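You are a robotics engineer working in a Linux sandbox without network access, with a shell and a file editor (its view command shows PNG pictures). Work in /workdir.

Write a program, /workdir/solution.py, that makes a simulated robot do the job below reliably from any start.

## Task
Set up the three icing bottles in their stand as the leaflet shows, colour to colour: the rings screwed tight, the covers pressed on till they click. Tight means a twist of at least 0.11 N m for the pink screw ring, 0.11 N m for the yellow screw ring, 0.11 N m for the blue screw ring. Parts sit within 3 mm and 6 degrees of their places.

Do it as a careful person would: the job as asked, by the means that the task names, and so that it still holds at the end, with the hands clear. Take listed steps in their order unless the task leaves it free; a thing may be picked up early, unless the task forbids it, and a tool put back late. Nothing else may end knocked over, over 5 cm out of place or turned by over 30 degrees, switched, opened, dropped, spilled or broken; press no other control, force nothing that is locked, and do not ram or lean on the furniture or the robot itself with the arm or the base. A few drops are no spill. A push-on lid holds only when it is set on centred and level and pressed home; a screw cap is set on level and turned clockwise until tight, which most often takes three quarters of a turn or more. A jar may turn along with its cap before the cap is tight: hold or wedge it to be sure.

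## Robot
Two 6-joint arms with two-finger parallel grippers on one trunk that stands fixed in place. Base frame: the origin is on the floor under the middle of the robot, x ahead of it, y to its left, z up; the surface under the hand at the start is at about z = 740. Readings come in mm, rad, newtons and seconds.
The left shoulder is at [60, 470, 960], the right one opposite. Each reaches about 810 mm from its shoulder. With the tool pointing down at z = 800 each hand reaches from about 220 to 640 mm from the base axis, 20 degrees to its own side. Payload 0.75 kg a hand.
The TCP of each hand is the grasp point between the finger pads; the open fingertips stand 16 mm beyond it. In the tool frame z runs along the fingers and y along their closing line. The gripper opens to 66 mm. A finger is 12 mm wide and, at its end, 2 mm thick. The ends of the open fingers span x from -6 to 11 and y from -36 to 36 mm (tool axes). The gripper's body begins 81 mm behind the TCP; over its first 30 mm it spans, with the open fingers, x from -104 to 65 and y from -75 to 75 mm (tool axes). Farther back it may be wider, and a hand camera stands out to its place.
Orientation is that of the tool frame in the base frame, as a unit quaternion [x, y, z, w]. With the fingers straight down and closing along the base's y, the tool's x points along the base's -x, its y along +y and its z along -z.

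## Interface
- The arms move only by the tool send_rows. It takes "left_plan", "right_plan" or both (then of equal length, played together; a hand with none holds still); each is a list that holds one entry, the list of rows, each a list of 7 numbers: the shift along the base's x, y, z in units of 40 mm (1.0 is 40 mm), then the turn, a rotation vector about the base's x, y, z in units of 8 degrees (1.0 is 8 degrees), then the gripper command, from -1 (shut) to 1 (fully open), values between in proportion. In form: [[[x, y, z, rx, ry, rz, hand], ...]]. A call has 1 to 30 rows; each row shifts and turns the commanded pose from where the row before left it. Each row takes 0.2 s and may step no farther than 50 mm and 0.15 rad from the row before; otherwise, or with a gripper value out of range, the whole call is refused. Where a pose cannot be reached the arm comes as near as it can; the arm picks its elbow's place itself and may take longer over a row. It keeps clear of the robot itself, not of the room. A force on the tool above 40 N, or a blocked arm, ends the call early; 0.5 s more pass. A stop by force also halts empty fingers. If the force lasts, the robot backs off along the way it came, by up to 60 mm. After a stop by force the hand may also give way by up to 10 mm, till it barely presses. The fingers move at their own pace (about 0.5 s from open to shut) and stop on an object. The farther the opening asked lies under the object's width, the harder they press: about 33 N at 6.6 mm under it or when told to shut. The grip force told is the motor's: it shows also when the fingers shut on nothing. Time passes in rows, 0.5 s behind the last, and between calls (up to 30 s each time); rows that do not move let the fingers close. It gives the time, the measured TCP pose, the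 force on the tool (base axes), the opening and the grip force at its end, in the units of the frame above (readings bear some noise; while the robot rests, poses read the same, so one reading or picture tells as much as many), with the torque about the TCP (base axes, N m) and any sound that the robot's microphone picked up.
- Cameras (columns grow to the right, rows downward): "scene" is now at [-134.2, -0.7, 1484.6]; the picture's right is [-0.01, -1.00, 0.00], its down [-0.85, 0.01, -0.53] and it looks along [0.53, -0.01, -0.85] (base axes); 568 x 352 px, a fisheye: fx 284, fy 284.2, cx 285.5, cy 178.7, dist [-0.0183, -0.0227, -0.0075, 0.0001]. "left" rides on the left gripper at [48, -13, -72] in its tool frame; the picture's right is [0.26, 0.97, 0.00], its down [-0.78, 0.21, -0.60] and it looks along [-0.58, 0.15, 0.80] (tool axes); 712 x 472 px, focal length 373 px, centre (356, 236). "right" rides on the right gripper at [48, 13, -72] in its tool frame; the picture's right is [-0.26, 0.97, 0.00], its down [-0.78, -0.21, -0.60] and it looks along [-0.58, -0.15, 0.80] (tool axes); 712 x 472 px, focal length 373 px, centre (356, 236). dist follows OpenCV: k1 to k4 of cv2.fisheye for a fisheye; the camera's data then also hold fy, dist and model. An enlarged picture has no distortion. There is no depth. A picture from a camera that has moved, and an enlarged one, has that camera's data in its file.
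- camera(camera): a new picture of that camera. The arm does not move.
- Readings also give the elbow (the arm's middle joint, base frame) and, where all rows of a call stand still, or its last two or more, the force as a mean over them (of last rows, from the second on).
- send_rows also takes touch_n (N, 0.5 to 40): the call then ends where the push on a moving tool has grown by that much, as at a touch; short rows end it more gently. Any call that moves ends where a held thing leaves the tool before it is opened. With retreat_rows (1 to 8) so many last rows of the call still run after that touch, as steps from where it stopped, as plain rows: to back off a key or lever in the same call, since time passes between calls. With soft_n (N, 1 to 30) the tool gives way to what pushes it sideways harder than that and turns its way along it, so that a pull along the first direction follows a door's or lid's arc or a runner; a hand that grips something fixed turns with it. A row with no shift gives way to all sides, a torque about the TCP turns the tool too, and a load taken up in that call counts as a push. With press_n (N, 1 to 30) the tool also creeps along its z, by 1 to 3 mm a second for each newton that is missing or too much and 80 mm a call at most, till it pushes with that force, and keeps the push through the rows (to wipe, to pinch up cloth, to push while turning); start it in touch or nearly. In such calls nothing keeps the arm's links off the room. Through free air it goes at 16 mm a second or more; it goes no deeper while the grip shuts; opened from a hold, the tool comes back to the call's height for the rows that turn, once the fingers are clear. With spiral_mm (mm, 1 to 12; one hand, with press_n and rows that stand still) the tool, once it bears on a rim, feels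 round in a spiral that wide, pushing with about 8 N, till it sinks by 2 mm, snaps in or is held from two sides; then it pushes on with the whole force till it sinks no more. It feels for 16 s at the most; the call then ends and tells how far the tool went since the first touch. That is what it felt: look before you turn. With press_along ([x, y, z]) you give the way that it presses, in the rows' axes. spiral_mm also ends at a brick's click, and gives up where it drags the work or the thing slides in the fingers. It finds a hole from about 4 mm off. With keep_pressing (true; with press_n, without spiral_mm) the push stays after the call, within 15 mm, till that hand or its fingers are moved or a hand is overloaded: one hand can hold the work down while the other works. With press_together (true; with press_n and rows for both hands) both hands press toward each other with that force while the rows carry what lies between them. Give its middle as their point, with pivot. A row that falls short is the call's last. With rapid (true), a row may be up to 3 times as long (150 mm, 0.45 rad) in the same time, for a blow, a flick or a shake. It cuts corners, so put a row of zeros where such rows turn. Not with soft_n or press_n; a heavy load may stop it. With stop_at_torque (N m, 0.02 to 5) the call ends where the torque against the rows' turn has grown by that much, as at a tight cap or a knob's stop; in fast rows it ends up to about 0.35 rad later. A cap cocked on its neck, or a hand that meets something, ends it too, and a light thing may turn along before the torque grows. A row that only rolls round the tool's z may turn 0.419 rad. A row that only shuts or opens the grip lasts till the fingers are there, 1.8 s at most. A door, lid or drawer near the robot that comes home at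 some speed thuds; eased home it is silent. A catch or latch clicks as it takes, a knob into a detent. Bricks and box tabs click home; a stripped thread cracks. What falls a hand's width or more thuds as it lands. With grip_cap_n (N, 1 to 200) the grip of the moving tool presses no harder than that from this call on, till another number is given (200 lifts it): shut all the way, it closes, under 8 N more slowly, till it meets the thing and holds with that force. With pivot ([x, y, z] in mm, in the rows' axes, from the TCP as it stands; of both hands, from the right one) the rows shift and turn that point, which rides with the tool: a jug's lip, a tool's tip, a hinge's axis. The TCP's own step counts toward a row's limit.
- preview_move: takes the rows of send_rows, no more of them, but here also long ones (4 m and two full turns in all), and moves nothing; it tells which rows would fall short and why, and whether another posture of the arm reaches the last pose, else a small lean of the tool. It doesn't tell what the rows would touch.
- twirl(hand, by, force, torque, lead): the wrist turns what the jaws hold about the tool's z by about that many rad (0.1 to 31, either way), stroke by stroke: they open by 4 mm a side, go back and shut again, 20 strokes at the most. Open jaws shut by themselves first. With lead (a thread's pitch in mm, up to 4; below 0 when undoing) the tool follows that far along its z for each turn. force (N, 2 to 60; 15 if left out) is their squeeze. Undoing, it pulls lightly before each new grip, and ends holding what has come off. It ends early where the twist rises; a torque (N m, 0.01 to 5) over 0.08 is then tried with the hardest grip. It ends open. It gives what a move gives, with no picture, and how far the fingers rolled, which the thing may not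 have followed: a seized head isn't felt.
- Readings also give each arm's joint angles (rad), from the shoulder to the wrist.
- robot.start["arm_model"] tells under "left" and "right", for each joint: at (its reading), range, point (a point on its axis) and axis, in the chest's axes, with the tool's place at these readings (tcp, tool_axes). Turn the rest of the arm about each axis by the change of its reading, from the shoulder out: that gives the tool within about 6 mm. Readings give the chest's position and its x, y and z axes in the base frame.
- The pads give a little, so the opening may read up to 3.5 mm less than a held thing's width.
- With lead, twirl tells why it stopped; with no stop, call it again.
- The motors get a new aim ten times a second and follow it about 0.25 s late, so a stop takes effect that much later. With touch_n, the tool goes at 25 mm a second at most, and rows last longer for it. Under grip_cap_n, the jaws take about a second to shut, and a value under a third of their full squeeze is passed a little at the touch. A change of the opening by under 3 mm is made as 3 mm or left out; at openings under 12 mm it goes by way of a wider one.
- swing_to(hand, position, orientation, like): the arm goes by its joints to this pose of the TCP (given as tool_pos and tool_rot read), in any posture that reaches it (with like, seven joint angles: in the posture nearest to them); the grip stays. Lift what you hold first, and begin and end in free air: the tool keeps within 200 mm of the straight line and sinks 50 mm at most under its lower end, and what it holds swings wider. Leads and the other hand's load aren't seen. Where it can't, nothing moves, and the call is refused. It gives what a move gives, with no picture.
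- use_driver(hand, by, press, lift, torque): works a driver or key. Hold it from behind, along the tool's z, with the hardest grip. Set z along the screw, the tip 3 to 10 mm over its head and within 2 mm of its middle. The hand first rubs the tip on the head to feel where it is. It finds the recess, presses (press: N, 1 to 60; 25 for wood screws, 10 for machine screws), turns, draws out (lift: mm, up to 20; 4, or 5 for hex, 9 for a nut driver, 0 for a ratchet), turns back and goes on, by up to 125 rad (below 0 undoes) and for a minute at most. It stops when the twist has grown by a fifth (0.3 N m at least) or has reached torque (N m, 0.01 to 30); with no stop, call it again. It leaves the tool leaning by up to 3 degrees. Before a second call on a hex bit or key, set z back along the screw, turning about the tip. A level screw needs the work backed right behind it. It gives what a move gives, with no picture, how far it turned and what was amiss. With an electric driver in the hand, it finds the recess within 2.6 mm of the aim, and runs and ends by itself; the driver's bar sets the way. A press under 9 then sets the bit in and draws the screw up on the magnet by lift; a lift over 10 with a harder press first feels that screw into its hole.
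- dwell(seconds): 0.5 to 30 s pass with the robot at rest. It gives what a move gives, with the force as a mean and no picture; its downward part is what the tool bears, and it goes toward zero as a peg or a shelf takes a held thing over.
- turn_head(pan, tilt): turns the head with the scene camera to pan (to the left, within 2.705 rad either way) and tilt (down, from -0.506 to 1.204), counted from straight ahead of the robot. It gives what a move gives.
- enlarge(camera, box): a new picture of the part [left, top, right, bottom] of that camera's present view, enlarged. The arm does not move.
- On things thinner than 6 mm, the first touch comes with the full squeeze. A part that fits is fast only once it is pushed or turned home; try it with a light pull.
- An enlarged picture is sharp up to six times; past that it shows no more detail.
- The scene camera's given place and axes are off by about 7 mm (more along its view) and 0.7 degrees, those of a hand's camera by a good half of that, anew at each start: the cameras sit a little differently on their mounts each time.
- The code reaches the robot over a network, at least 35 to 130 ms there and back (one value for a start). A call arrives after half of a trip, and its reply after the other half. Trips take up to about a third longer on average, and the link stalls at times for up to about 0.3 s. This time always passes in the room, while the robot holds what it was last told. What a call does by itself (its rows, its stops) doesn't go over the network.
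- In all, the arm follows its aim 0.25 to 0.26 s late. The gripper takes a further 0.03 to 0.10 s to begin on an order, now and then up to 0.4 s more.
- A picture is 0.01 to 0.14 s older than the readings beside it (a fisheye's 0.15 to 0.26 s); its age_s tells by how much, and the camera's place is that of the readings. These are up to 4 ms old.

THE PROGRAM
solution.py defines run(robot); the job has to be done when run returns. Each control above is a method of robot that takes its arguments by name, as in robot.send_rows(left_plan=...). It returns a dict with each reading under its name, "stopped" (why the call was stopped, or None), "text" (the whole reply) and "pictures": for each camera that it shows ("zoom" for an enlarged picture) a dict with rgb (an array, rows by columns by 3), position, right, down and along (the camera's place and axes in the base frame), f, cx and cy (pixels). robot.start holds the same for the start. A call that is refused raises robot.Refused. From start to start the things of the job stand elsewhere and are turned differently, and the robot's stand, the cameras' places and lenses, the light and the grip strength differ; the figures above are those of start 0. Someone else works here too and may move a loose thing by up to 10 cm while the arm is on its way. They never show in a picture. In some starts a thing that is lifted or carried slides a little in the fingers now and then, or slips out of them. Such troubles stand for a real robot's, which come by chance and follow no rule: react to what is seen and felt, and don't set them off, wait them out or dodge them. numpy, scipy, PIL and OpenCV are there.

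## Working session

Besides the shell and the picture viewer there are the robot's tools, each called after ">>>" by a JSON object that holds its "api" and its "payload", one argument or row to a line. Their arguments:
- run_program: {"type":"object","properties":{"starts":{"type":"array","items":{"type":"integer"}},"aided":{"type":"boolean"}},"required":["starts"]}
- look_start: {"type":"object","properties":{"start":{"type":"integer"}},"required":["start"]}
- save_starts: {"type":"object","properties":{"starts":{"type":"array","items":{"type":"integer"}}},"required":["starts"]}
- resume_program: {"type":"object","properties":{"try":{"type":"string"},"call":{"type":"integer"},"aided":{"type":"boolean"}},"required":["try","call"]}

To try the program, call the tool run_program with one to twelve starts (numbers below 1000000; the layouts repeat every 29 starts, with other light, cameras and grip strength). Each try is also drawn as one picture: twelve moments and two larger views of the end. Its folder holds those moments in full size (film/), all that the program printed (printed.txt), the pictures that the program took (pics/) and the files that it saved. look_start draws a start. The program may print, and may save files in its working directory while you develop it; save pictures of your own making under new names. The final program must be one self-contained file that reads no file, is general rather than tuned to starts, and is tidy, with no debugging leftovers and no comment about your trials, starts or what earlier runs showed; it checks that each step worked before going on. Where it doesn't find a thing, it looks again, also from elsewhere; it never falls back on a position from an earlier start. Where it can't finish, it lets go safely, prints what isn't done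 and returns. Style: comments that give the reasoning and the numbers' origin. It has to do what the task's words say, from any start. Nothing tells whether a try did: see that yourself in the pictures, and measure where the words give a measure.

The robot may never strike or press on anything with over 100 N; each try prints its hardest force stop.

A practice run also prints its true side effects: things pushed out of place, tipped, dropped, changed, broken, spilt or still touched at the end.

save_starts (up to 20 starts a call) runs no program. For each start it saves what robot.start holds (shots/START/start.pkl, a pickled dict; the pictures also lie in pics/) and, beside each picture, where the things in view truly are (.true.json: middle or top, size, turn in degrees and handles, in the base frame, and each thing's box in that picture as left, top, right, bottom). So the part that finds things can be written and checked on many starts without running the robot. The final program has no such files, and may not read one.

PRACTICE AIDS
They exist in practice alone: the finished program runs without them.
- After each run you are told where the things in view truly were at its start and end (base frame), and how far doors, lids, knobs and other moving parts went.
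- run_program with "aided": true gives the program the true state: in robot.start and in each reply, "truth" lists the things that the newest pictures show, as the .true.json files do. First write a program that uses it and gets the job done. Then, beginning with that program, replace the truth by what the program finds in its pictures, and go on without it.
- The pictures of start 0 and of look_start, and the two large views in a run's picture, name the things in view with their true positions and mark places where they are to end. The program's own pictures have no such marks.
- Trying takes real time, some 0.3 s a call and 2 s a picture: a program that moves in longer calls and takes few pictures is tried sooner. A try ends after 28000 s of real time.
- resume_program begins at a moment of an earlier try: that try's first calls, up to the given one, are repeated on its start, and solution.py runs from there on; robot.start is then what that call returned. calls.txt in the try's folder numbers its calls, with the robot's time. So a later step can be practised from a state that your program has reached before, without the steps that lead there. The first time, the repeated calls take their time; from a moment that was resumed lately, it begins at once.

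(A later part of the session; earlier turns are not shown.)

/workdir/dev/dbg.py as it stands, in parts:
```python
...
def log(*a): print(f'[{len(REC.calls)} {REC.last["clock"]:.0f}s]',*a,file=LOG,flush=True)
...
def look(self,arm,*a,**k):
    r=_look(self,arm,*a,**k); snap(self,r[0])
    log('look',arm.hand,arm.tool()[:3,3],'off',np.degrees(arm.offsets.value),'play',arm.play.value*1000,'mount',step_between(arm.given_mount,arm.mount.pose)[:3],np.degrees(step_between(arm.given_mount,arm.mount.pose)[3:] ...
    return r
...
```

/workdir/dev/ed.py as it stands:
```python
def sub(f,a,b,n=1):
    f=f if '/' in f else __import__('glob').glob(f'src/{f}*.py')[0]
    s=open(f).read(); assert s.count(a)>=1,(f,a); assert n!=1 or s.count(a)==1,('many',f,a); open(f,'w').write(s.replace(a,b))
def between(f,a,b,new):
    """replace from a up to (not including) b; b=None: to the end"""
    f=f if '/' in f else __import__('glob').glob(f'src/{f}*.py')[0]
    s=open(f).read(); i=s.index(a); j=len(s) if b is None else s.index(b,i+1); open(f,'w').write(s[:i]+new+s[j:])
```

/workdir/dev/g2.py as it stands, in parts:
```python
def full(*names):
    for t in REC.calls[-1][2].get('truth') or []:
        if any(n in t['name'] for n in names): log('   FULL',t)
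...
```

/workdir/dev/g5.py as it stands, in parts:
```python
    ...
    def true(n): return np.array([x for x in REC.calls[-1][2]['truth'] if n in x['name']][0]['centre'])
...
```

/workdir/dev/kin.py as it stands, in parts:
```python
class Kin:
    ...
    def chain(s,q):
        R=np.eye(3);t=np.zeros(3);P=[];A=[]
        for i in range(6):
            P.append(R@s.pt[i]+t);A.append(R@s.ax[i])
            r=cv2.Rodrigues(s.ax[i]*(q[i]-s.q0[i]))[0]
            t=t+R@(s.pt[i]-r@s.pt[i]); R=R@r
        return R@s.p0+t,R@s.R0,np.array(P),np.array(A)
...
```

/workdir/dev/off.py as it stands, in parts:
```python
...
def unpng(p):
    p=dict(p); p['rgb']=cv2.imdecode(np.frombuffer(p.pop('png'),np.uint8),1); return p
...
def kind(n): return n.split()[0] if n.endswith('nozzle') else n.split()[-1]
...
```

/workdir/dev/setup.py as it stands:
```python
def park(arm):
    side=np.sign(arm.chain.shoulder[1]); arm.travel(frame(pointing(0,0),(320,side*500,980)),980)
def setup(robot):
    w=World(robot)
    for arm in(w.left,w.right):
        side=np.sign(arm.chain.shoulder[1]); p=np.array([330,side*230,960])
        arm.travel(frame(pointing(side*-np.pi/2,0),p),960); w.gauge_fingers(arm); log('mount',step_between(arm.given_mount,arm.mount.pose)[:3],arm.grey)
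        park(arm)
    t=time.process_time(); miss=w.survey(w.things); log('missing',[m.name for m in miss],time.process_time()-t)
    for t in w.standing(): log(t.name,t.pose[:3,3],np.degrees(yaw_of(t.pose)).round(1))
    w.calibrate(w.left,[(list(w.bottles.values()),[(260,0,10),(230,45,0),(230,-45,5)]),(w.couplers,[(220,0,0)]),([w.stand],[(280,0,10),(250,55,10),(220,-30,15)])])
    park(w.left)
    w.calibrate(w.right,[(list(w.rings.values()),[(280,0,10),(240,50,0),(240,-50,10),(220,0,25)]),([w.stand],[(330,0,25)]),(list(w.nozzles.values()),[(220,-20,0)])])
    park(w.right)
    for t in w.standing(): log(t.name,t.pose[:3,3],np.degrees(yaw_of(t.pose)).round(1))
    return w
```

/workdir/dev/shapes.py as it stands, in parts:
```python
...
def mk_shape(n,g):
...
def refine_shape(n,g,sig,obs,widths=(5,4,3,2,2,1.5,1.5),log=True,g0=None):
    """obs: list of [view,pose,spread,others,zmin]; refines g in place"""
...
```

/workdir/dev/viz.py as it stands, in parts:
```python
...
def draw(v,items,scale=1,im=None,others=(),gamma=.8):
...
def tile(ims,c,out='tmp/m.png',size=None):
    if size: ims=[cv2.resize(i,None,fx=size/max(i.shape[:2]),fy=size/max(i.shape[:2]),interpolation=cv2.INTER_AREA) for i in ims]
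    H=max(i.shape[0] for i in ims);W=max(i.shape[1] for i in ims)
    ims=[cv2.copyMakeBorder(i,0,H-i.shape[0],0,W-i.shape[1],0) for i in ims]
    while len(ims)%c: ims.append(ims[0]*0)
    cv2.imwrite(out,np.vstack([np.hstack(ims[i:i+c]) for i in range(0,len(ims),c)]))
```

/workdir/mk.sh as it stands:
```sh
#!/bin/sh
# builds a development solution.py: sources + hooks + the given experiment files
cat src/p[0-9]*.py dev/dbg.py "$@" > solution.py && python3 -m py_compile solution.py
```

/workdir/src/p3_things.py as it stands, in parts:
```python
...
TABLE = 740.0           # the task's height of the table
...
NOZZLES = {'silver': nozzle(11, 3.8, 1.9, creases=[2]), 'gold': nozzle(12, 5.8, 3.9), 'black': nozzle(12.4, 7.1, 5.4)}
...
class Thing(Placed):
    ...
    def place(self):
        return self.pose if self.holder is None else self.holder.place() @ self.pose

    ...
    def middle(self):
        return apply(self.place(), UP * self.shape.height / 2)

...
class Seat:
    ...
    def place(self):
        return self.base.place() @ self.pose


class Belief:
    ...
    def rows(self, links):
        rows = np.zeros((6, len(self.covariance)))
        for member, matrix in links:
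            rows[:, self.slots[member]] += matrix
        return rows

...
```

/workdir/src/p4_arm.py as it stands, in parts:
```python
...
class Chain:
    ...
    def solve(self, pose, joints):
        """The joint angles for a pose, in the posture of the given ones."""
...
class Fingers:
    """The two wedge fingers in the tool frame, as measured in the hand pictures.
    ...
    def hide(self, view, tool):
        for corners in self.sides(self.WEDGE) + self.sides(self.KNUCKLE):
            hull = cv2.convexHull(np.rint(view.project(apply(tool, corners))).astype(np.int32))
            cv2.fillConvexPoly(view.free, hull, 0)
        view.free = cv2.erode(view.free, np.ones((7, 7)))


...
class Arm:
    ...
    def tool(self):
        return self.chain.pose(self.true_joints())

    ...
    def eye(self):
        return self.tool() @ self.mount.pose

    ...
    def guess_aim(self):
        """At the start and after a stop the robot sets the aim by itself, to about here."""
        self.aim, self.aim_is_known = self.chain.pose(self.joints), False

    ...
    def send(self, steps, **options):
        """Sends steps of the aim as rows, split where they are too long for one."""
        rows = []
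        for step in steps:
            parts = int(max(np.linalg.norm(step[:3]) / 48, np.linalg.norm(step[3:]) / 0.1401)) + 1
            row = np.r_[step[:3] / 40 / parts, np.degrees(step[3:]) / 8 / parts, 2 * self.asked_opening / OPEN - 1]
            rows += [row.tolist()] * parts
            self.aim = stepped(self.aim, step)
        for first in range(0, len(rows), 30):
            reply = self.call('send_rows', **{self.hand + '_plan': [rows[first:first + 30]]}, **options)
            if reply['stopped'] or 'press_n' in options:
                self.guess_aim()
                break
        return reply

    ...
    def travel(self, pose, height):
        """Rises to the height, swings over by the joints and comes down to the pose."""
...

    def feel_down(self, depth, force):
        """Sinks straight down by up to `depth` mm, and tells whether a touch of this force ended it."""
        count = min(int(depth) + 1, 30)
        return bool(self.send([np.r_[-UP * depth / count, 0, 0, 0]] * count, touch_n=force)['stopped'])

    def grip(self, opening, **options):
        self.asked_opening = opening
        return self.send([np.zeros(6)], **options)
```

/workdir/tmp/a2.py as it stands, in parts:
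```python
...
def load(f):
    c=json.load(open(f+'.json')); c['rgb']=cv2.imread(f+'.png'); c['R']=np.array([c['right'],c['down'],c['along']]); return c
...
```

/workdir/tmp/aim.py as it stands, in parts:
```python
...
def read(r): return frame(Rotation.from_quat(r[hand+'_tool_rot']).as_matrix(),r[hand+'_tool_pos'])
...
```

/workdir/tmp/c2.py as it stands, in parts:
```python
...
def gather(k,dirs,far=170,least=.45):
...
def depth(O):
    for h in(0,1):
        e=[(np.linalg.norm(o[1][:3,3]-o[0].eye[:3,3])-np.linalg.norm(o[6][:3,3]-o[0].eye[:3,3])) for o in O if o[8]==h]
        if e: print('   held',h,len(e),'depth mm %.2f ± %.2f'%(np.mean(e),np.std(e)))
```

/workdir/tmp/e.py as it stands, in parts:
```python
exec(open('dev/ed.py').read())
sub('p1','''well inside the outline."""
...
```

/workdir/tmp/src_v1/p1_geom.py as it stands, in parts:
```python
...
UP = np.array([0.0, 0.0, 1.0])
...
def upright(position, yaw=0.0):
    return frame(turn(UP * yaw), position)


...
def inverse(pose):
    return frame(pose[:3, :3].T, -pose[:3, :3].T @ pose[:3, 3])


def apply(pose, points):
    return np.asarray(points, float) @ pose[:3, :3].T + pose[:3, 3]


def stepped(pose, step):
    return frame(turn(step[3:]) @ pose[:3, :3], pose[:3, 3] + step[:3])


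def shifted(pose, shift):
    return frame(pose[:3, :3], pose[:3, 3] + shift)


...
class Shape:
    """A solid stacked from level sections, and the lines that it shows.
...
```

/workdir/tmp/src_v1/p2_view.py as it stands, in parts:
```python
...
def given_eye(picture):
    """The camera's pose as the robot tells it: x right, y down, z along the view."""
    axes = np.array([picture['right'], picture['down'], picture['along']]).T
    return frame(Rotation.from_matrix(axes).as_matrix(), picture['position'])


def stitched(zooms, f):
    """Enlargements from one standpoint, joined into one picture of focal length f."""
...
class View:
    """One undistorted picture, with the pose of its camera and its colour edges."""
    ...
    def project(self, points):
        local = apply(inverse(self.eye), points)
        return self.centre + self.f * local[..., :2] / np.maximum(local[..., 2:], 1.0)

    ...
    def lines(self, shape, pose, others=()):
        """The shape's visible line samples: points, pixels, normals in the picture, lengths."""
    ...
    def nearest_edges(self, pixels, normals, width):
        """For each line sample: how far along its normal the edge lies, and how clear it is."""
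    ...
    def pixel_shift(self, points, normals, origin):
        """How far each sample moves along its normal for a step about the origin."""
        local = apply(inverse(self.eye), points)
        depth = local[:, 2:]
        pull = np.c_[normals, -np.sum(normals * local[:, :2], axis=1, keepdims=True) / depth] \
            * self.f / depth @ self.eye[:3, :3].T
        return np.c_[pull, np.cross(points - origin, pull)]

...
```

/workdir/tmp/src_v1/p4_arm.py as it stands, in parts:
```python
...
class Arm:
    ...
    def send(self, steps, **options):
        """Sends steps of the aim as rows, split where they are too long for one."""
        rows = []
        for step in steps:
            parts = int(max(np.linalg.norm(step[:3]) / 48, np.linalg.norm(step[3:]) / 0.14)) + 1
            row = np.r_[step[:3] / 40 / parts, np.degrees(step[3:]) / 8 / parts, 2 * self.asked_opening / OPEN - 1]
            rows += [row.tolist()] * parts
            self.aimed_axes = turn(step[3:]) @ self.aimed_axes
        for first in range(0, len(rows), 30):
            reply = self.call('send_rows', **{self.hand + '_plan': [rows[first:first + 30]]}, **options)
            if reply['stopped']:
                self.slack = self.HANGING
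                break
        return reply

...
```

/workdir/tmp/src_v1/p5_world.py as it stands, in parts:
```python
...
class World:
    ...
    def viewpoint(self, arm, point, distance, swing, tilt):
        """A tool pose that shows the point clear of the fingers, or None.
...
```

```bash
cd /workdir && cat tmp/c2.py; cat dev/shapes.py | head -60; python3 - <<'E'
import pickle
s,c=pickle.load(open('runs/027_start0/calls.pkl','rb'))
r=c[105][2]; print([k for k in r if not k.startswith(('left','right'))], r.get('heard'))
print(c[18][2]['stopped'])
E
```

```text
exec(open('dev/off.py').read())
# refine a round shape's levels on close views.  usage: kind runs...
def gather(k,dirs,far=170,least=.45):
    O=[]
    for d in dirs:
        R=Run(d)
        for r in R.views:
            T=[(shape_of(n),p) for n,p in r['things']]; v=None
            for i,(n,p) in enumerate(r['things']):
                if kind(n)!=k or np.linalg.norm(p[:3,3]-r['eye'][:3,3])>far: continue
                v=v or R.view(r); oth=T[:i]+T[i+1:]
                if n=='coupler': oth=oth+([(World.HOLE,p)] if p[2,3]<750 else [])
                if len(v.lines(T[i][0],p,oth)[0])<40: continue
                f=v.fit(T[i][0],v.search(T[i][0],p,2,others=oth),variances([1,1,1,.01,.01,.01]),oth,3)
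                if f.support>least: O.append([v,f.pose,[3,3,3,.01,.01,.01],oth,0,1,p,n,n in r['held']])
    return O
def depth(O):
    for h in(0,1):
        e=[(np.linalg.norm(o[1][:3,3]-o[0].eye[:3,3])-np.linalg.norm(o[6][:3,3]-o[0].eye[:3,3])) for o in O if o[8]==h]
        if e: print('   held',h,len(e),'depth mm %.2f ± %.2f'%(np.mean(e),np.std(e)))
from scipy.optimize import least_squares
def mk_shape(n,g):
    if n=='stand':
        w=g['pocket']; c=g['c']; a,b=g['hx']-c,g['hy']-c; xs=(-g['pitch'],0,g['pitch'])
        return Shape([(0,.1,a,b),(.3*c,.7*c,a,b),(c,c,a,b),(40-c,c,a,b),(40-.3*c,.7*c,a,b),(40,.1,a,b)],marks=[(x,-g['dot'],40+g['dz'],g['dr']) for x in xs]+[(x,g['py'],40-g['pz'],.1,w,w) for x in xs],spacing=3)
    if n=='bottle':
        c=g['c']; a=g['a']-c; t=g['top']
        return Shape([(0,.1,a,a),(.3*c,.7*c,a,a),(c,c,a,a),(t-c,c,a,a),(t-.3*c,.7*c,a,a),(t,.1,a,a),(t+.01,g['rs']),(g['zn'],g['rn']),(80.5,g['rn']),(82,g['rt'])],creases=[9],marks=[(0,0,g['zb'],g['bore'])],spacing=2)
    if n=='coupler':
        return Shape([(0,g['rs']),(g['z1'],g['rs']),(g['z1']+.01,g['rf']),(g['z2'],g['rf']),(g['z2']+.01,g['ru']),(g['z3'],g['ru']),(24,g['rt'])],creases=[3],marks=[(0,0,24,g['bore'])],spacing=1)
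    if n in('silver','gold','black'):
        return Shape([(0,g['rf']),(g['z1'],g['rf']),(g['z1']+.01,g['r']),(g['z2'],g['r2']),(28,g['r3']),(34,g['rt'])],creases=[2,5] if n=='silver' else [],spacing=1)
    if n=='ring':
        return Shape([(0,g['r0']),(3,g['r']),(g['z1'],g['r']),(g['z2'],g['r2']),(g['z2']+.01,g['rc']),(g['z3'],g['rc']),(g['h'],g['rt'])],marks=[(0,0,g['h'],g['bore'])])
    if n=='cover':
        return Shape([(0,g['r']),(g['z1'],g['r1']),(g['h'],g['rt'])],creases=[2])
def mk_shapes(P): return {n:mk_shape(n,g) for n,g in P.items()}
P0=dict(stand=dict(pocket=19.3,dot=39,dr=8,pitch=80,c=3,hx=125,hy=55,dz=.3,py=0,pz=1),bottle=dict(c=2.5,a=18,top=62,rs=15,zn=70,rn=12.3,rt=11.5,bore=8.5,zb=81),
 coupler=dict(rs=8,z1=10,rf=11.5,z2=13,ru=7.8,z3=21,rt=6.3,bore=5),silver=dict(rf=11,z1=1,r=9.2,z2=13,r2=9.2,r3=4,rt=2),gold=dict(rf=11,z1=1,r=9.2,z2=13,r2=9.2,r3=5.7,rt=4),black=dict(rf=11,z1=1,r=9.2,z2=13,r2=9.2,r3=7,rt=5.3),
 ring=dict(r0=16,r=16.4,z1=17.5,z2=19,r2=15,rc=12,z3=24,h=25.5,rt=11,bore=9.8),cover=dict(r=15,r1=15,z1=32,h=36,rt=13.3))
def refine_shape(n,g,sig,obs,widths=(5,4,3,2,2,1.5,1.5),log=True,g0=None):
    """obs: list of [view,pose,spread,others,zmin]; refines g in place"""
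    keys=[k for k in sig]; g0=dict(g0 or g)
    for w in widths:
        S=mk_shape(n,g); D=[]
        for k in keys:
            for e in(1e-3,-1e-3):
                S2=mk_shape(n,{**g,k:g[k]+e})
                if len(S2.points)==len(S.points): break
            D.append((S2.points-S.points)/e if len(S2.points)==len(S.points) else S.points*0)
        D=np.array(D); from scipy.spatial import cKDTree; tree=cKDTree(S.points); rec=[]
        for o in obs:
            v,pose,sp,others,zmin=o[:5]; ww=w*(o[5] if len(o)>5 else 1)
            pts,px,nr,l=v.lines(S,pose,others); k=pts[:,2]>zmin; pts,px,nr,l=pts[k],px[k],nr[k],l[k]
            if len(pts)<10: continue
            idx=tree.query(apply(inverse(pose),pts))[1]
            miss,cl=v.nearest_edges(px,nr,ww); rows=v.pixel_shift(pts,nr,pose[:3,3])
            Jt=np.einsum('kij,ij->ik',D[:,idx]@pose[:3,:3].T,rows[:,:3]); rec.append([o,rows,Jt,miss,cl*l,ww,np.zeros(6)])
        dt=np.zeros(len(keys))
        for it in range(4):
            H=np.diag([1/sig[k]**2 for k in keys]); b=H@np.array([g0[k]-g[k] for k in keys]); keep=[]
            for o,rows,Jt,miss,wt,ww,st in rec:
                W=wt/(1+((miss-rows@st-Jt@dt)/(.6*ww))**2)**2
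                A=np.linalg.inv(rows.T@(rows*W[:,None])+np.diag(1/np.square(o[2]))); Bm=rows.T@(Jt*W[:,None]); a=rows.T@(W*miss)
                H+=Jt.T@(Jt*W[:,None])-Bm.T@A@Bm; b+=Jt.T@(W*miss)-Bm.T@A@a; keep.append((A,Bm,a))
            dt=np.linalg.solve(H,b)
            for r,(A,Bm,a) in zip(rec,keep): r[6]=A@(a-Bm@dt)
        for r in rec: r[0][1]=stepped(r[0][1],r[6])
        for k,d in zip(keys,dt): g[k]+=d
    if log: print(n,len(rec),' '.join(f'{k}={g[k]:.2f}±{s:.2f}' for k,s in zip(keys,np.sqrt(np.diag(np.linalg.inv(H))))))
SIG=dict(stand=dict(pocket=1,dot=2,dr=1,pitch=2,c=1,hy=.02,py=2),bottle=dict(c=1,top=3,rs=1,zn=2,rn=1,rt=1,bore=1,zb=.5),coupler=dict(rs=1,z1=1,z2=1,ru=1,z3=1,rt=1,bore=1),
 silver=dict(z1=.3,r=.5,z2=2,r2=.5,r3=1,rt=1),gold=dict(z1=.3,r=.5,z2=2,r2=.5,r3=1,rt=1),black=dict(z1=.3,r=.5,z2=2,r2=.5,r3=1,rt=1),ring=dict(r0=.3,r=.05,z1=1,z2=1,r2=1,rc=1,z3=1,rt=1,bore=1,h=.2),cover=dict(r1=.3,z1=2,rt=1))
['stopped', 'text', 'clock', 'chest position', 'chest axes', 'head pan, tilt', 'heard', 'truth', 'pictures'] snap
stopped in row 17 (right hand): the force on the tool changed by as much as was asked; the commanded pose now lies on the row's line, as far along as the tool got
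```

```bash
cd /workdir && cat > tmp/c3.py <<'E'
exec(open('tmp/c2.py').read())
O=gather('cover',['026_start0','027_start0','022_start0'],200); print(len(O)); depth(O)
g=dict(P0['cover'])
O=[o for o in O if not o[8]]+[o for o in O if o[8]][::3]
refine_shape('cover',g,dict(r=1,r1=1,z1=2,rt=1),O,widths=(3,2,2,1.5,1.5)); depth(O)
ims=[]
for o in O[-4:]:
    im=draw(o[0],[(mk_shape('cover',g),o[1])],3,others=o[3]); c=(o[0].project(apply(o[1],UP*18))*3).astype(int)
    ims.append(im[max(c[1]-330,0):c[1]+330,max(c[0]-260,0):c[0]+260][::-1,::-1])
tile(ims[:2],2)
O=gather('ring',['026_start0','027_start0','022_start0'],170); print(len(O)); depth(O)
g=dict(r0=16.2,r=16.4,z1=16.8,z2=18.9,r2=15.4,rc=11.8,z3=24.4,h=25.2,rt=11.1,bore=9.8)
refine_shape('ring',g,dict(r0=.3,r=.3,z1=1,z2=1,r2=1,rc=1,z3=1,rt=1,bore=1),O[::2],widths=(3,2,2,1.5,1.5)); depth(O[::2])
E
time python3 tmp/c3.py; python3 - <<'E'
import json,glob
for t in json.load(open(glob.glob('/workdir/shots/0/pics/*scene*.true.json')[0])):
    if isinstance(t,dict) and ('pink' in t['name'] or 'nozzle' in t['name']): print(t['name'],t['size'])
E
```

```text
36
   held 0 14 depth mm 2.01 ± 1.41
   held 1 22 depth mm 0.00 ± 0.39
cover 22 r=15.19±0.03 r1=15.24±0.03 z1=31.72±0.12 rt=13.34±0.03
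   held 0 14 depth mm 3.90 ± 1.65
   held 1 8 depth mm 0.69 ± 0.92
78
   held 0 63 depth mm -1.23 ± 1.02
   held 1 15 depth mm -0.52 ± 0.31
ring 39 r0=16.26±0.04 r=16.59±0.03 z1=16.22±0.11 z2=18.61±0.07 r2=15.79±0.05 rc=12.24±0.03 z3=23.68±0.07 rt=11.18±0.04 bore=9.81±0.02
   held 0 31 depth mm -1.60 ± 0.79
   held 1 8 depth mm -0.28 ± 0.28
real	0m7.733s
user	0m6.927s
sys	0m0.911s
```

View /workdir/tmp/m.png

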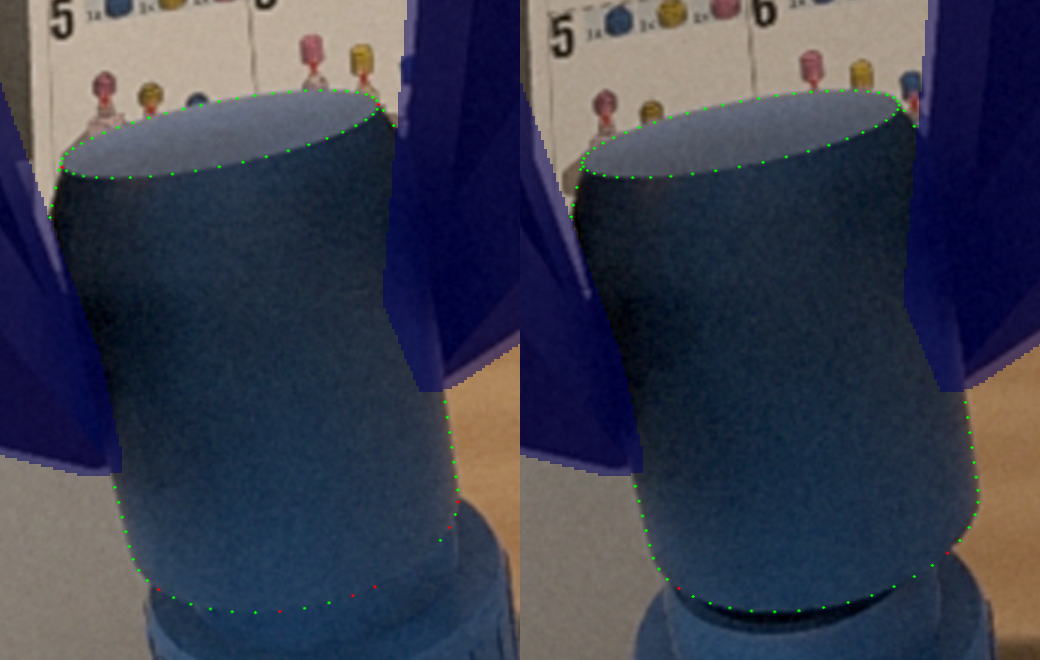

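```bash
cd /workdir && python3 - <<'E'
exec(open('dev/ed.py').read())
sub('p4','''        self.aim, self.aim_is_known = self.chain.pose(self.joints), False''','''        self.aim, self.aim_is_known = self.chain.pose(self.joints + self.sag), False''')
sub('p4','''        """At the start and after a stop the robot sets the aim by itself, to about here."""''','''        """At the start and after a stop the robot sets the aim by itself, so that the hand barely presses."""''')
sub('p4','''            if reply['stopped'] or 'press_n' in options:''','''            if reply['stopped']:''')
between('p4','    def feel_down','    def grip','''    def feel_down(self, depth, force):
        """Sinks straight down by up to `depth` mm, and tells whether a touch of this force ended it."""
        count, start = min(int(depth) + 1, 30), self.aim
        touched = bool(self.send([np.r_[-UP * depth / count, 0, 0, 0]] * count, touch_n=force)['stopped'])
        self.aim = shifted(start, UP * (self.aim[2, 3] - start[2, 3]))      # a touch leaves the aim on its line
        return touched

''')
E
cat > dev/g6.py <<'E'
def main(robot):
    w=setup(robot); out=[]
    for arm,group,views in ((w.right,list(w.rings.values()),[(260,0,15),(250,45,10),(250,-40,20),(230,0,40)]),(w.left,list(w.bottles.values())+w.couplers,[(260,0,15),(250,45,10),(250,-40,20)])):
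        mid=np.mean([t.middle() for t in group],axis=0)
        for d,s,t in views:
            pose=w.viewpoint(arm,mid,d,np.radians(s),np.radians(t))
            if pose is None or pose[2,3]<TABLE+110: log('skip',d,s,t); continue
            arm.travel(pose,TABLE+160); v,_=w.look(arm)
            zs=[robot.enlarge(camera=arm.hand,box=[x-4,y-4,x+204,y+136])['pictures']['zoom'] for x in (56,256,456) for y in (6,138,270)]
            p=stitched(zs,1250); p['png']=cv2.imencode('.png',p.pop('rgb'))[1].tobytes()
            g=given_eye(REC.calls[-10][2]['pictures'][arm.hand])
            out.append(dict(pic=p,eye=arm.eye()@inverse(g)@given_eye(p),tool=arm.tool(),op=arm.opening,things=[(t.name,t.place()) for t in w.things]))
        park(arm)
    pickle.dump(out,open('zooms.pkl','wb'))
E
./mk.sh dev/setup.py dev/f1.py dev/g6.py
```

```text
(no output)
```

>>> {"api": "run_program", "payload": {
  "starts": [0,4],
  "aided": true
}}

```text
start 0: the program ran to its end; ended at 145 s after 118 calls; force stops 0; side effects: none; picture: runs/028_start0/film.png
truly, at the start (base frame, mm): bottle stand middle [525.0, 107.0, 760.0], turned -98.0 degrees; pink icing bottle middle [605.0, 407.0, 795.0], turned -96.0 degrees; white coupler middle [497.0, 488.0, 759.0], turned -96.0 degrees; silver nozzle middle [473.0, -243.0, 771.0], turned -90.0 degrees; yellow icing bottle middle [598.0, 338.0, 795.0], turned -96.0 degrees; white coupler middle [490.0, 419.0, 759.0], turned -96.0 degrees; gold nozzle middle [473.0, -103.0, 771.0], turned -90.0 degrees; blue icing bottle middle [611.0, 477.0, 795.0], turned -96.0 degrees; white coupler middle [483.0, 349.0, 759.0], turned -96.0 degrees; black nozzle middle [473.0, -173.0, 771.0], turned -90.0 degrees;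 pink screw ring middle [548.0, -103.0, 767.0], turned 90.0 degrees; pink nozzle cover middle [623.0, -173.0, 772.0], turned 90.0 degrees; yellow screw ring middle [548.0, -173.0, 767.0], turned 90.0 degrees; yellow nozzle cover middle [623.0, -243.0, 772.0], turned 90.0 degrees; blue screw ring middle [548.0, -243.0, 767.0], turned 90.0 degrees; blue nozzle cover middle [623.0, -103.0, 772.0], turned 90.0 degrees
truly, at the end (base frame, mm): bottle stand middle [525.0, 107.0, 760.0], turned -98.0 degrees; pink icing bottle middle [605.0, 407.0, 795.0], turned -96.0 degrees; white coupler middle [497.0, 488.0, 759.0], turned -96.0 degrees; silver nozzle middle [473.0, -243.0, 771.0], turned -90.0 degrees; yellow icing bottle middle [598.0, 338.0, 795.0], turned -96.0 degrees; white coupler middle [490.0, 419.0, 759.0], turned -96.0 degrees; blue icing bottle middle [611.0, 477.0, 795.0], turned -96.0 degrees; white coupler middle [483.0, 349.0, 759.0], turned -96.0 degrees; pink screw ring middle [548.0, -103.0, 767.0], turned 90.0 degrees; pink nozzle cover middle [623.0, -173.0, 772.0], turned 90.0 degrees; yellow screw ring middle [548.0, -173.0, 767.0], turned 90.0 degrees; yellow nozzle cover middle [623.0, -243.0, 772.0], turned 90.0 degrees; blue screw ring middle [548.0, -243.0, 767.0], turned 90.0 degrees; blue nozzle cover middle [623.0, -103.0, 772.0], turned 90.0 degrees; bottle board middle [550.0, 413.0, 747.0], turned -96.0 degrees; red tea towel middle [567.0, 646.0, 763.0], its own corners [[450.0, 716.0, 775.0], [475.0, 564.0, 793.0], [669.0, 574.0, 779.0], [686.0, 711.0, 756.0]], 21% lying open

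start 4: the program ran to its end; ended at 144 s after 118 calls; force stops 0; side effects: none; picture: runs/028_start4/film.png
truly, at the start (base frame, mm): bottle stand middle [537.0, 135.0, 760.0], turned -68.0 degrees; pink icing bottle middle [639.0, 416.0, 795.0], turned -88.0 degrees; silver nozzle middle [473.0, -243.0, 771.0], turned -90.0 degrees; yellow icing bottle middle [642.0, 346.0, 795.0], turned -88.0 degrees; gold nozzle middle [473.0, -103.0, 771.0], turned -90.0 degrees; blue icing bottle middle [636.0, 486.0, 795.0], turned -88.0 degrees; black nozzle middle [473.0, -173.0, 771.0], turned -90.0 degrees; pink screw ring middle [548.0, -103.0, 767.0], turned 90.0 degrees; pink nozzle cover middle [623.0, -173.0, 772.0], turned 90.0 degrees; yellow screw ring middle [548.0, -173.0, 767.0], turned 90.0 degrees; yellow nozzle cover middle [623.0, -243.0, 772.0], turned 90.0 degrees; blue screw ring middle [548.0, -243.0, 767.0], turned 90.0 degrees; blue nozzle cover middle [623.0, -103.0, 772.0], turned 90.0 degrees; nozzle board middle [548.0, -173.0, 747.0], turned -90.0 degrees; teal t-shirt middle [629.0, -505.0, 775.0], its own corners (two of the hem, then the upper outer ends) [[710.0, -510.0, 742.0], [634.0, -528.0, 741.0], [613.0, -407.0, 741.0], [690.0, -578.0, 743.0]], the middle of its top edge [537.0, -453.0, 742.0], 17% lying open
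truly, at the end (base frame, mm): bottle stand middle [537.0, 135.0, 760.0], turned -68.0 degrees; pink icing bottle middle [639.0, 416.0, 795.0], turned -88.0 degrees; white coupler middle [521.0, 481.0, 759.0], turned -88.0 degrees; silver nozzle middle [473.0, -243.0, 771.0], turned -90.0 degrees; yellow icing bottle middle [642.0, 346.0, 795.0], turned -88.0 degrees; white coupler middle [524.0, 411.0, 759.0], turned -88.0 degrees; blue icing bottle middle [636.0, 486.0, 795.0], turned -88.0 degrees; white coupler middle [527.0, 342.0, 759.0], turned -88.0 degrees; black nozzle middle [473.0, -173.0, 771.0], turned -90.0 degrees; pink screw ring middle [548.0, -103.0, 767.0], turned 90.0 degrees; pink nozzle cover middle [623.0, -173.0, 772.0], turned 90.0 degrees; yellow screw ring middle [548.0, -173.0, 767.0], turned 90.0 degrees; yellow nozzle cover middle [623.0, -243.0, 772.0], turned 90.0 degrees; blue screw ring middle [548.0, -243.0, 767.0], turned 90.0 degrees; blue nozzle cover middle [623.0, -103.0, 772.0], turned 90.0 degrees; red tea towel middle [567.0, 646.0, 763.0], its own corners [[450.0, 716.0, 775.0], [475.0, 564.0, 793.0], [669.0, 574.0, 779.0], [686.0, 711.0, 756.0]], 21% lying open
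```

```bash
cd /workdir; grep "move\|skip" runs/028_start0/log.txt | cut -c1-190 | head -40
```

```text
[4 8s]  move l 19 at [330.6 229.8 962.8] err [ 0.6 -0.2  2.8] dq [-4 -6 -2  6  0  0] sag [  4 -15   0   0  -4   0]  op 66.0 
[9 15s]  move l 16 at [319.6 500.1 980.8] err [-0.4  0.1  0.8] dq [ 2 -9  5 -3 -7 -1] sag [ 2 -6 -5  0  1  1]  op 66.0 
[11 20s]  move r 18 at [ 330.5 -230.6  958.2] err [ 0.5 -0.6 -1.8] dq [-1  1  5 -2 -8 -1] sag [  1 -21  -7   0   4   1]  op 66.0 
[16 28s]  move r 17 at [ 317.8 -499.3  985.8] err [-2.2  0.7  5.8] dq [  0 -23   1   2   8   1] sag [ 1  2 -8  0 -4  1]  op 66.0 
[27 39s]  move l 13 at [525.9 392.7 938.8] err [-0.9 -0.6 -7.8] dq [ 1 17  0  1  3  4] sag [  0 -22  -5   0  -2  -4]  op 66.0 
[29 43s]  move l 10 at [587.2 359.3 928.9] err [-0.4 -0.5 -3.2] dq [ 0  3  6  4 -5 -2] sag [  1 -25 -11  -3   3  -2]  op 66.0 
[31 48s]  move l 18 at [568.3 439.4 930.5] err [1.3 1.2 3. ] dq [-3 -2 -7  1  4 -3] sag [  4 -24  -3  -4  -1   1]  op 66.0 
[33 52s]  move l 11 at [445.1 411.1 886.5] err [-0.2 -0.  -0.5] dq [ 4  0  2 -7 -3  4] sag [  0 -23  -6   3   2  -3]  op 66.0 
[35 56s]  move l 12 at [436.2 154.8 926.7] err [-0.3  0.9 -1.2] dq [-1  0  3  0  0 -1] sag [  1 -24  -9   3   2  -3]  op 66.0 
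[37 61s]  move l 13 at [452.9  68.  901.2] err [-1.5 -1.2 -2. ] dq [ 2  5 -2  3  2 -1] sag [ -2 -28  -7   0   0  -3]  op 66.0 
[39 67s]  move l 24 at [320.2 500.2 988. ] err [0.2 0.2 8. ] dq [ -3 -24  -6   4   4  -1] sag [ 2 -4 -1 -3 -3 -2]  op 66.0 
[40 72s]  move r 14 at [ 466.4 -205.   919.6] err [ -0.3  -0.1 -14.9] dq [ 2 31  1 -6 -5  2] sag [ -1 -28  -9   3   1  -2]  op 66.0 
[42 76s]  move r 12 at [ 534.  -212.5  912.5] err [-0.9  0.8  1. ] dq [ 1 -6  8  2 -6  2] sag [ -2 -22 -17   1   6  -4]  op 66.0 
[44 82s]  move r 21 at [ 493.1 -137.4  900.9] err [ 2.3  0.1 -0.5] dq [ -3   7 -11   2   2  -3] sag [  1 -29  -6  -1   4  -2]  op 66.0 
[46 86s]  move r 12 at [402.6 -12.1 935.1] err [-0.6 -0.5  3.5] dq [ 1 -6 -2 -2  8  1] sag [  0 -24  -4   1  -3  -3]  op 66.0 
[48 90s]  move r 7 at [ 435.7 -174.4  897.2] err [ 0.3  0.7 -0.4] dq [ -1  -3   6   5 -11   0] sag [  1 -22 -10  -5   0  -3]  op 66.0 
[50 96s]  move r 19 at [ 322.6 -500.8  988.4] err [ 2.6 -0.8  8.4] dq [  5 -18 -13 -10   2   0] sag [-4 -5  1 -1 -5 -2]  op 66.0 
[51 100s]  move r 14 at [ 460.7 -213.7  897.4] err [ -1.5  -2.9 -13.2] dq [-5 23  9  4 -6 -1] sag [  1 -28  -7  -1   2  -1]  op 66.0 
[62 106s]  move r 12 at [ 518.2 -243.8  910. ] err [-0.7 -0.3  0.1] dq [-1 -2  4  2  0 -1] sag [  1 -25 -11  -2   2   0]  op 66.0 
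[73 114s]  move r 21 at [ 453.2 -145.8  895.7] err [-0.   0.7  0.9] dq [ 2 -2  1 -5 -3  7] sag [ -1 -23 -11   3   5  -7]  op 66.0 
[83 114s] skip 230 0 40
[84 122s]  move r 22 at [ 320.6 -500.1  986.8] err [ 0.6 -0.1  6.8] dq [ -4 -22  -4   6   0 -12] sag [ 3 -2 -8 -4  4  5]  op 66.0 
[85 125s]  move l 8 at [443.1 407.5 912.8] err [-2.1  0.8 -7.5] dq [ 2 19 -1 -9 10  4] sag [  0 -23   0   6 -12  -6]  op 66.0 
[96 131s]  move l 12 at [493.2 349.2 917.1] err [-0.3 -0.1 -3.1] dq [ -3   0  10   8 -16  -4] sag [  3 -23 -10  -3   2  -1]  op 66.0 
[107 139s]  move l 23 at [464.3 479.1 909.9] err [2.4 0.9 6. ] dq [  1 -10  -8  -6   4   1] sag [  2 -13  -1   3  -2  -2]  op 66.0 
[118 145s]  move l 15 at [320.2 499.4 983.1] err [ 0.2 -0.6  3.1] dq [ 5 -9 -3 -3  2  3] sag [-3 -4  1  6 -3 -5]  op 66.0 
```

```bash
cd /workdir && cat > tmp/c4.py <<'E'
exec(open('dev/off.py').read())
from scipy.spatial import cKDTree
G=dict(cover=dict(r=15,r1=15,z1=32,h=36,rt=13.3),ring=dict(r0=16.2,r=16.4,z1=16.8,z2=18.9,r2=15.4,rc=11.8,z3=24.4,h=25.2,rt=11.1,bore=9.8),
 silver=dict(rf=11,z1=.8,r=9.2,z2=11,r2=9.1,r3=3.8,rt=1.9,h=34),gold=dict(rf=11,z1=.8,r=9.2,z2=12,r2=9.1,r3=5.8,rt=3.9,h=34),black=dict(rf=11,z1=.8,r=9.2,z2=12.4,r2=9.1,r3=7.1,rt=5.4,h=34))
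_mk=mk_shape
def mk_shape(n,g):
    if n in NOZZLES: return Shape([(0,g['rf']),(g['z1'],g['rf']),(g['z1']+.01,g['r']),(g['z2'],g['r2']),(28,g['r3']),(g['h'],g['rt'])],creases=[2] if n=='silver' else [],spacing=1)
    return _mk(n,g)
keys=[(n,k) for n in G for k in G[n]]; G0=copy.deepcopy(G)
O=[]
for d in ('028_start0','028_start4'):
    for z in pickle.load(open(f'runs/{d}/zooms.pkl','rb'))[:3]:
        v=View(unpng(z['pic']),z['eye']); Fingers(z['op']).hide(v,z['tool']); v.free=cv2.erode(v.free,np.ones((15,15)))
        T=[(kind(n),upright((min((473,548,623),key=lambda x:abs(x-p[0,3])),min((-103,-173,-243),key=lambda y:abs(y-p[1,3])),754))) for n,p in z['things'] if kind(n) in G]
        O.append([v,T])
for w in (14,10,7,5,4,3,2.5,2,2,2):
    S={n:mk_shape(n,G[n]) for n in G}; D={}
    for n,k in keys:
        for e in(1e-3,-1e-3):
            S2=mk_shape(n,{**G[n],k:G[n][k]+e})
            if len(S2.points)==len(S[n].points): break
        D[n,k]=(S2.points-S[n].points)/e if len(S2.points)==len(S[n].points) else S[n].points*0
    N=len(keys)+6*len(O); R=[];M=[];W=[];K=[]
    for j,(v,T) in enumerate(O):
        for i,(n,p) in enumerate(T):
            pts,px,nr,l=v.lines(S[n],p,[(S[a],b) for m,(a,b) in enumerate(T) if m!=i])
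            if len(pts)<10: continue
            idx=cKDTree(S[n].points).query(apply(inverse(p),pts))[1]; miss,cl=v.nearest_edges(px,nr,w); rows=v.pixel_shift(pts,nr,np.array([548,-173,754.]))
            J=np.zeros((len(pts),N)); J[:,len(keys)+6*j:len(keys)+6*j+6]=rows
            if w<10:
              for m,(a,k) in enumerate(keys):
                if a==n: J[:,m]=np.sum(D[a,k][idx]*rows[:,:3],axis=1)
            R.append(J);M.append(miss);W.append(cl*l);K+=[n]*len(pts)
    R=np.vstack(R);M=np.concatenate(M);W=np.concatenate(W); x=np.zeros(N); P=np.r_[np.ones(len(keys))*2,np.full(6*len(O),1e-3)]
    for it in range(4):
        ww=W/(1+((M-R@x)/(.6*w))**2)**2; H=R.T@(R*ww[:,None])+np.diag(P)
        x=np.linalg.solve(H,R.T@(ww*M)+P*np.r_[[G0[a][k]-G[a][k] for a,k in keys],np.zeros(6*len(O))])
    for m,(a,k) in enumerate(keys): G[a][k]+=x[m]
    for j,o in enumerate(O):
        c=upright((548,-173,754)); o[0].eye=inverse(stepped(c,x[len(keys)+6*j:][:6])@inverse(c))@o[0].eye
K=np.array(K); sd=np.sqrt(np.diag(np.linalg.inv(H)))
for n in G: print(n,'res %.2f'%np.median(abs(M-R@x)[K==n]),' '.join(f'{k}={G[n][k]:.2f}' for k in G[n]))
v,T=O[int(sys.argv[1])]; im=draw(v,[(S[a],b) for a,b in T],1); ims=[]
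for n,p in T:
    if n in('cover','ring') and p[1,3]!=-173: continue
    c=v.project(apply(p,UP*16)).astype(int); ims.append(cv2.resize(im[max(c[1]-130,0):c[1]+130,max(c[0]-120,0):c[0]+120][::-1,::-1],None,fx=1.5,fy=1.5))
tile(ims,3)
E
time python3 tmp/c4.py 0
```

```text
cover res 0.35 r=14.87 r1=14.95 z1=30.38 h=35.04 rt=13.04
ring res 0.35 r0=16.44 r=16.88 z1=16.47 z2=19.07 r2=15.98 rc=11.43 z3=25.49 h=25.55 rt=11.10 bore=9.99
silver res 0.32 rf=11.21 z1=1.46 r=9.29 z2=11.88 r2=9.29 r3=3.69 rt=2.18 h=34.07
gold res 0.94 rf=11.19 z1=1.24 r=9.48 z2=11.88 r2=9.24 r3=5.96 rt=3.32 h=34.61
black res 0.56 rf=11.16 z1=1.46 r=9.47 z2=11.22 r2=9.28 r3=7.21 rt=5.65 h=33.76
real	0m10.344s
user	0m10.974s
sys	0m0.632s
```

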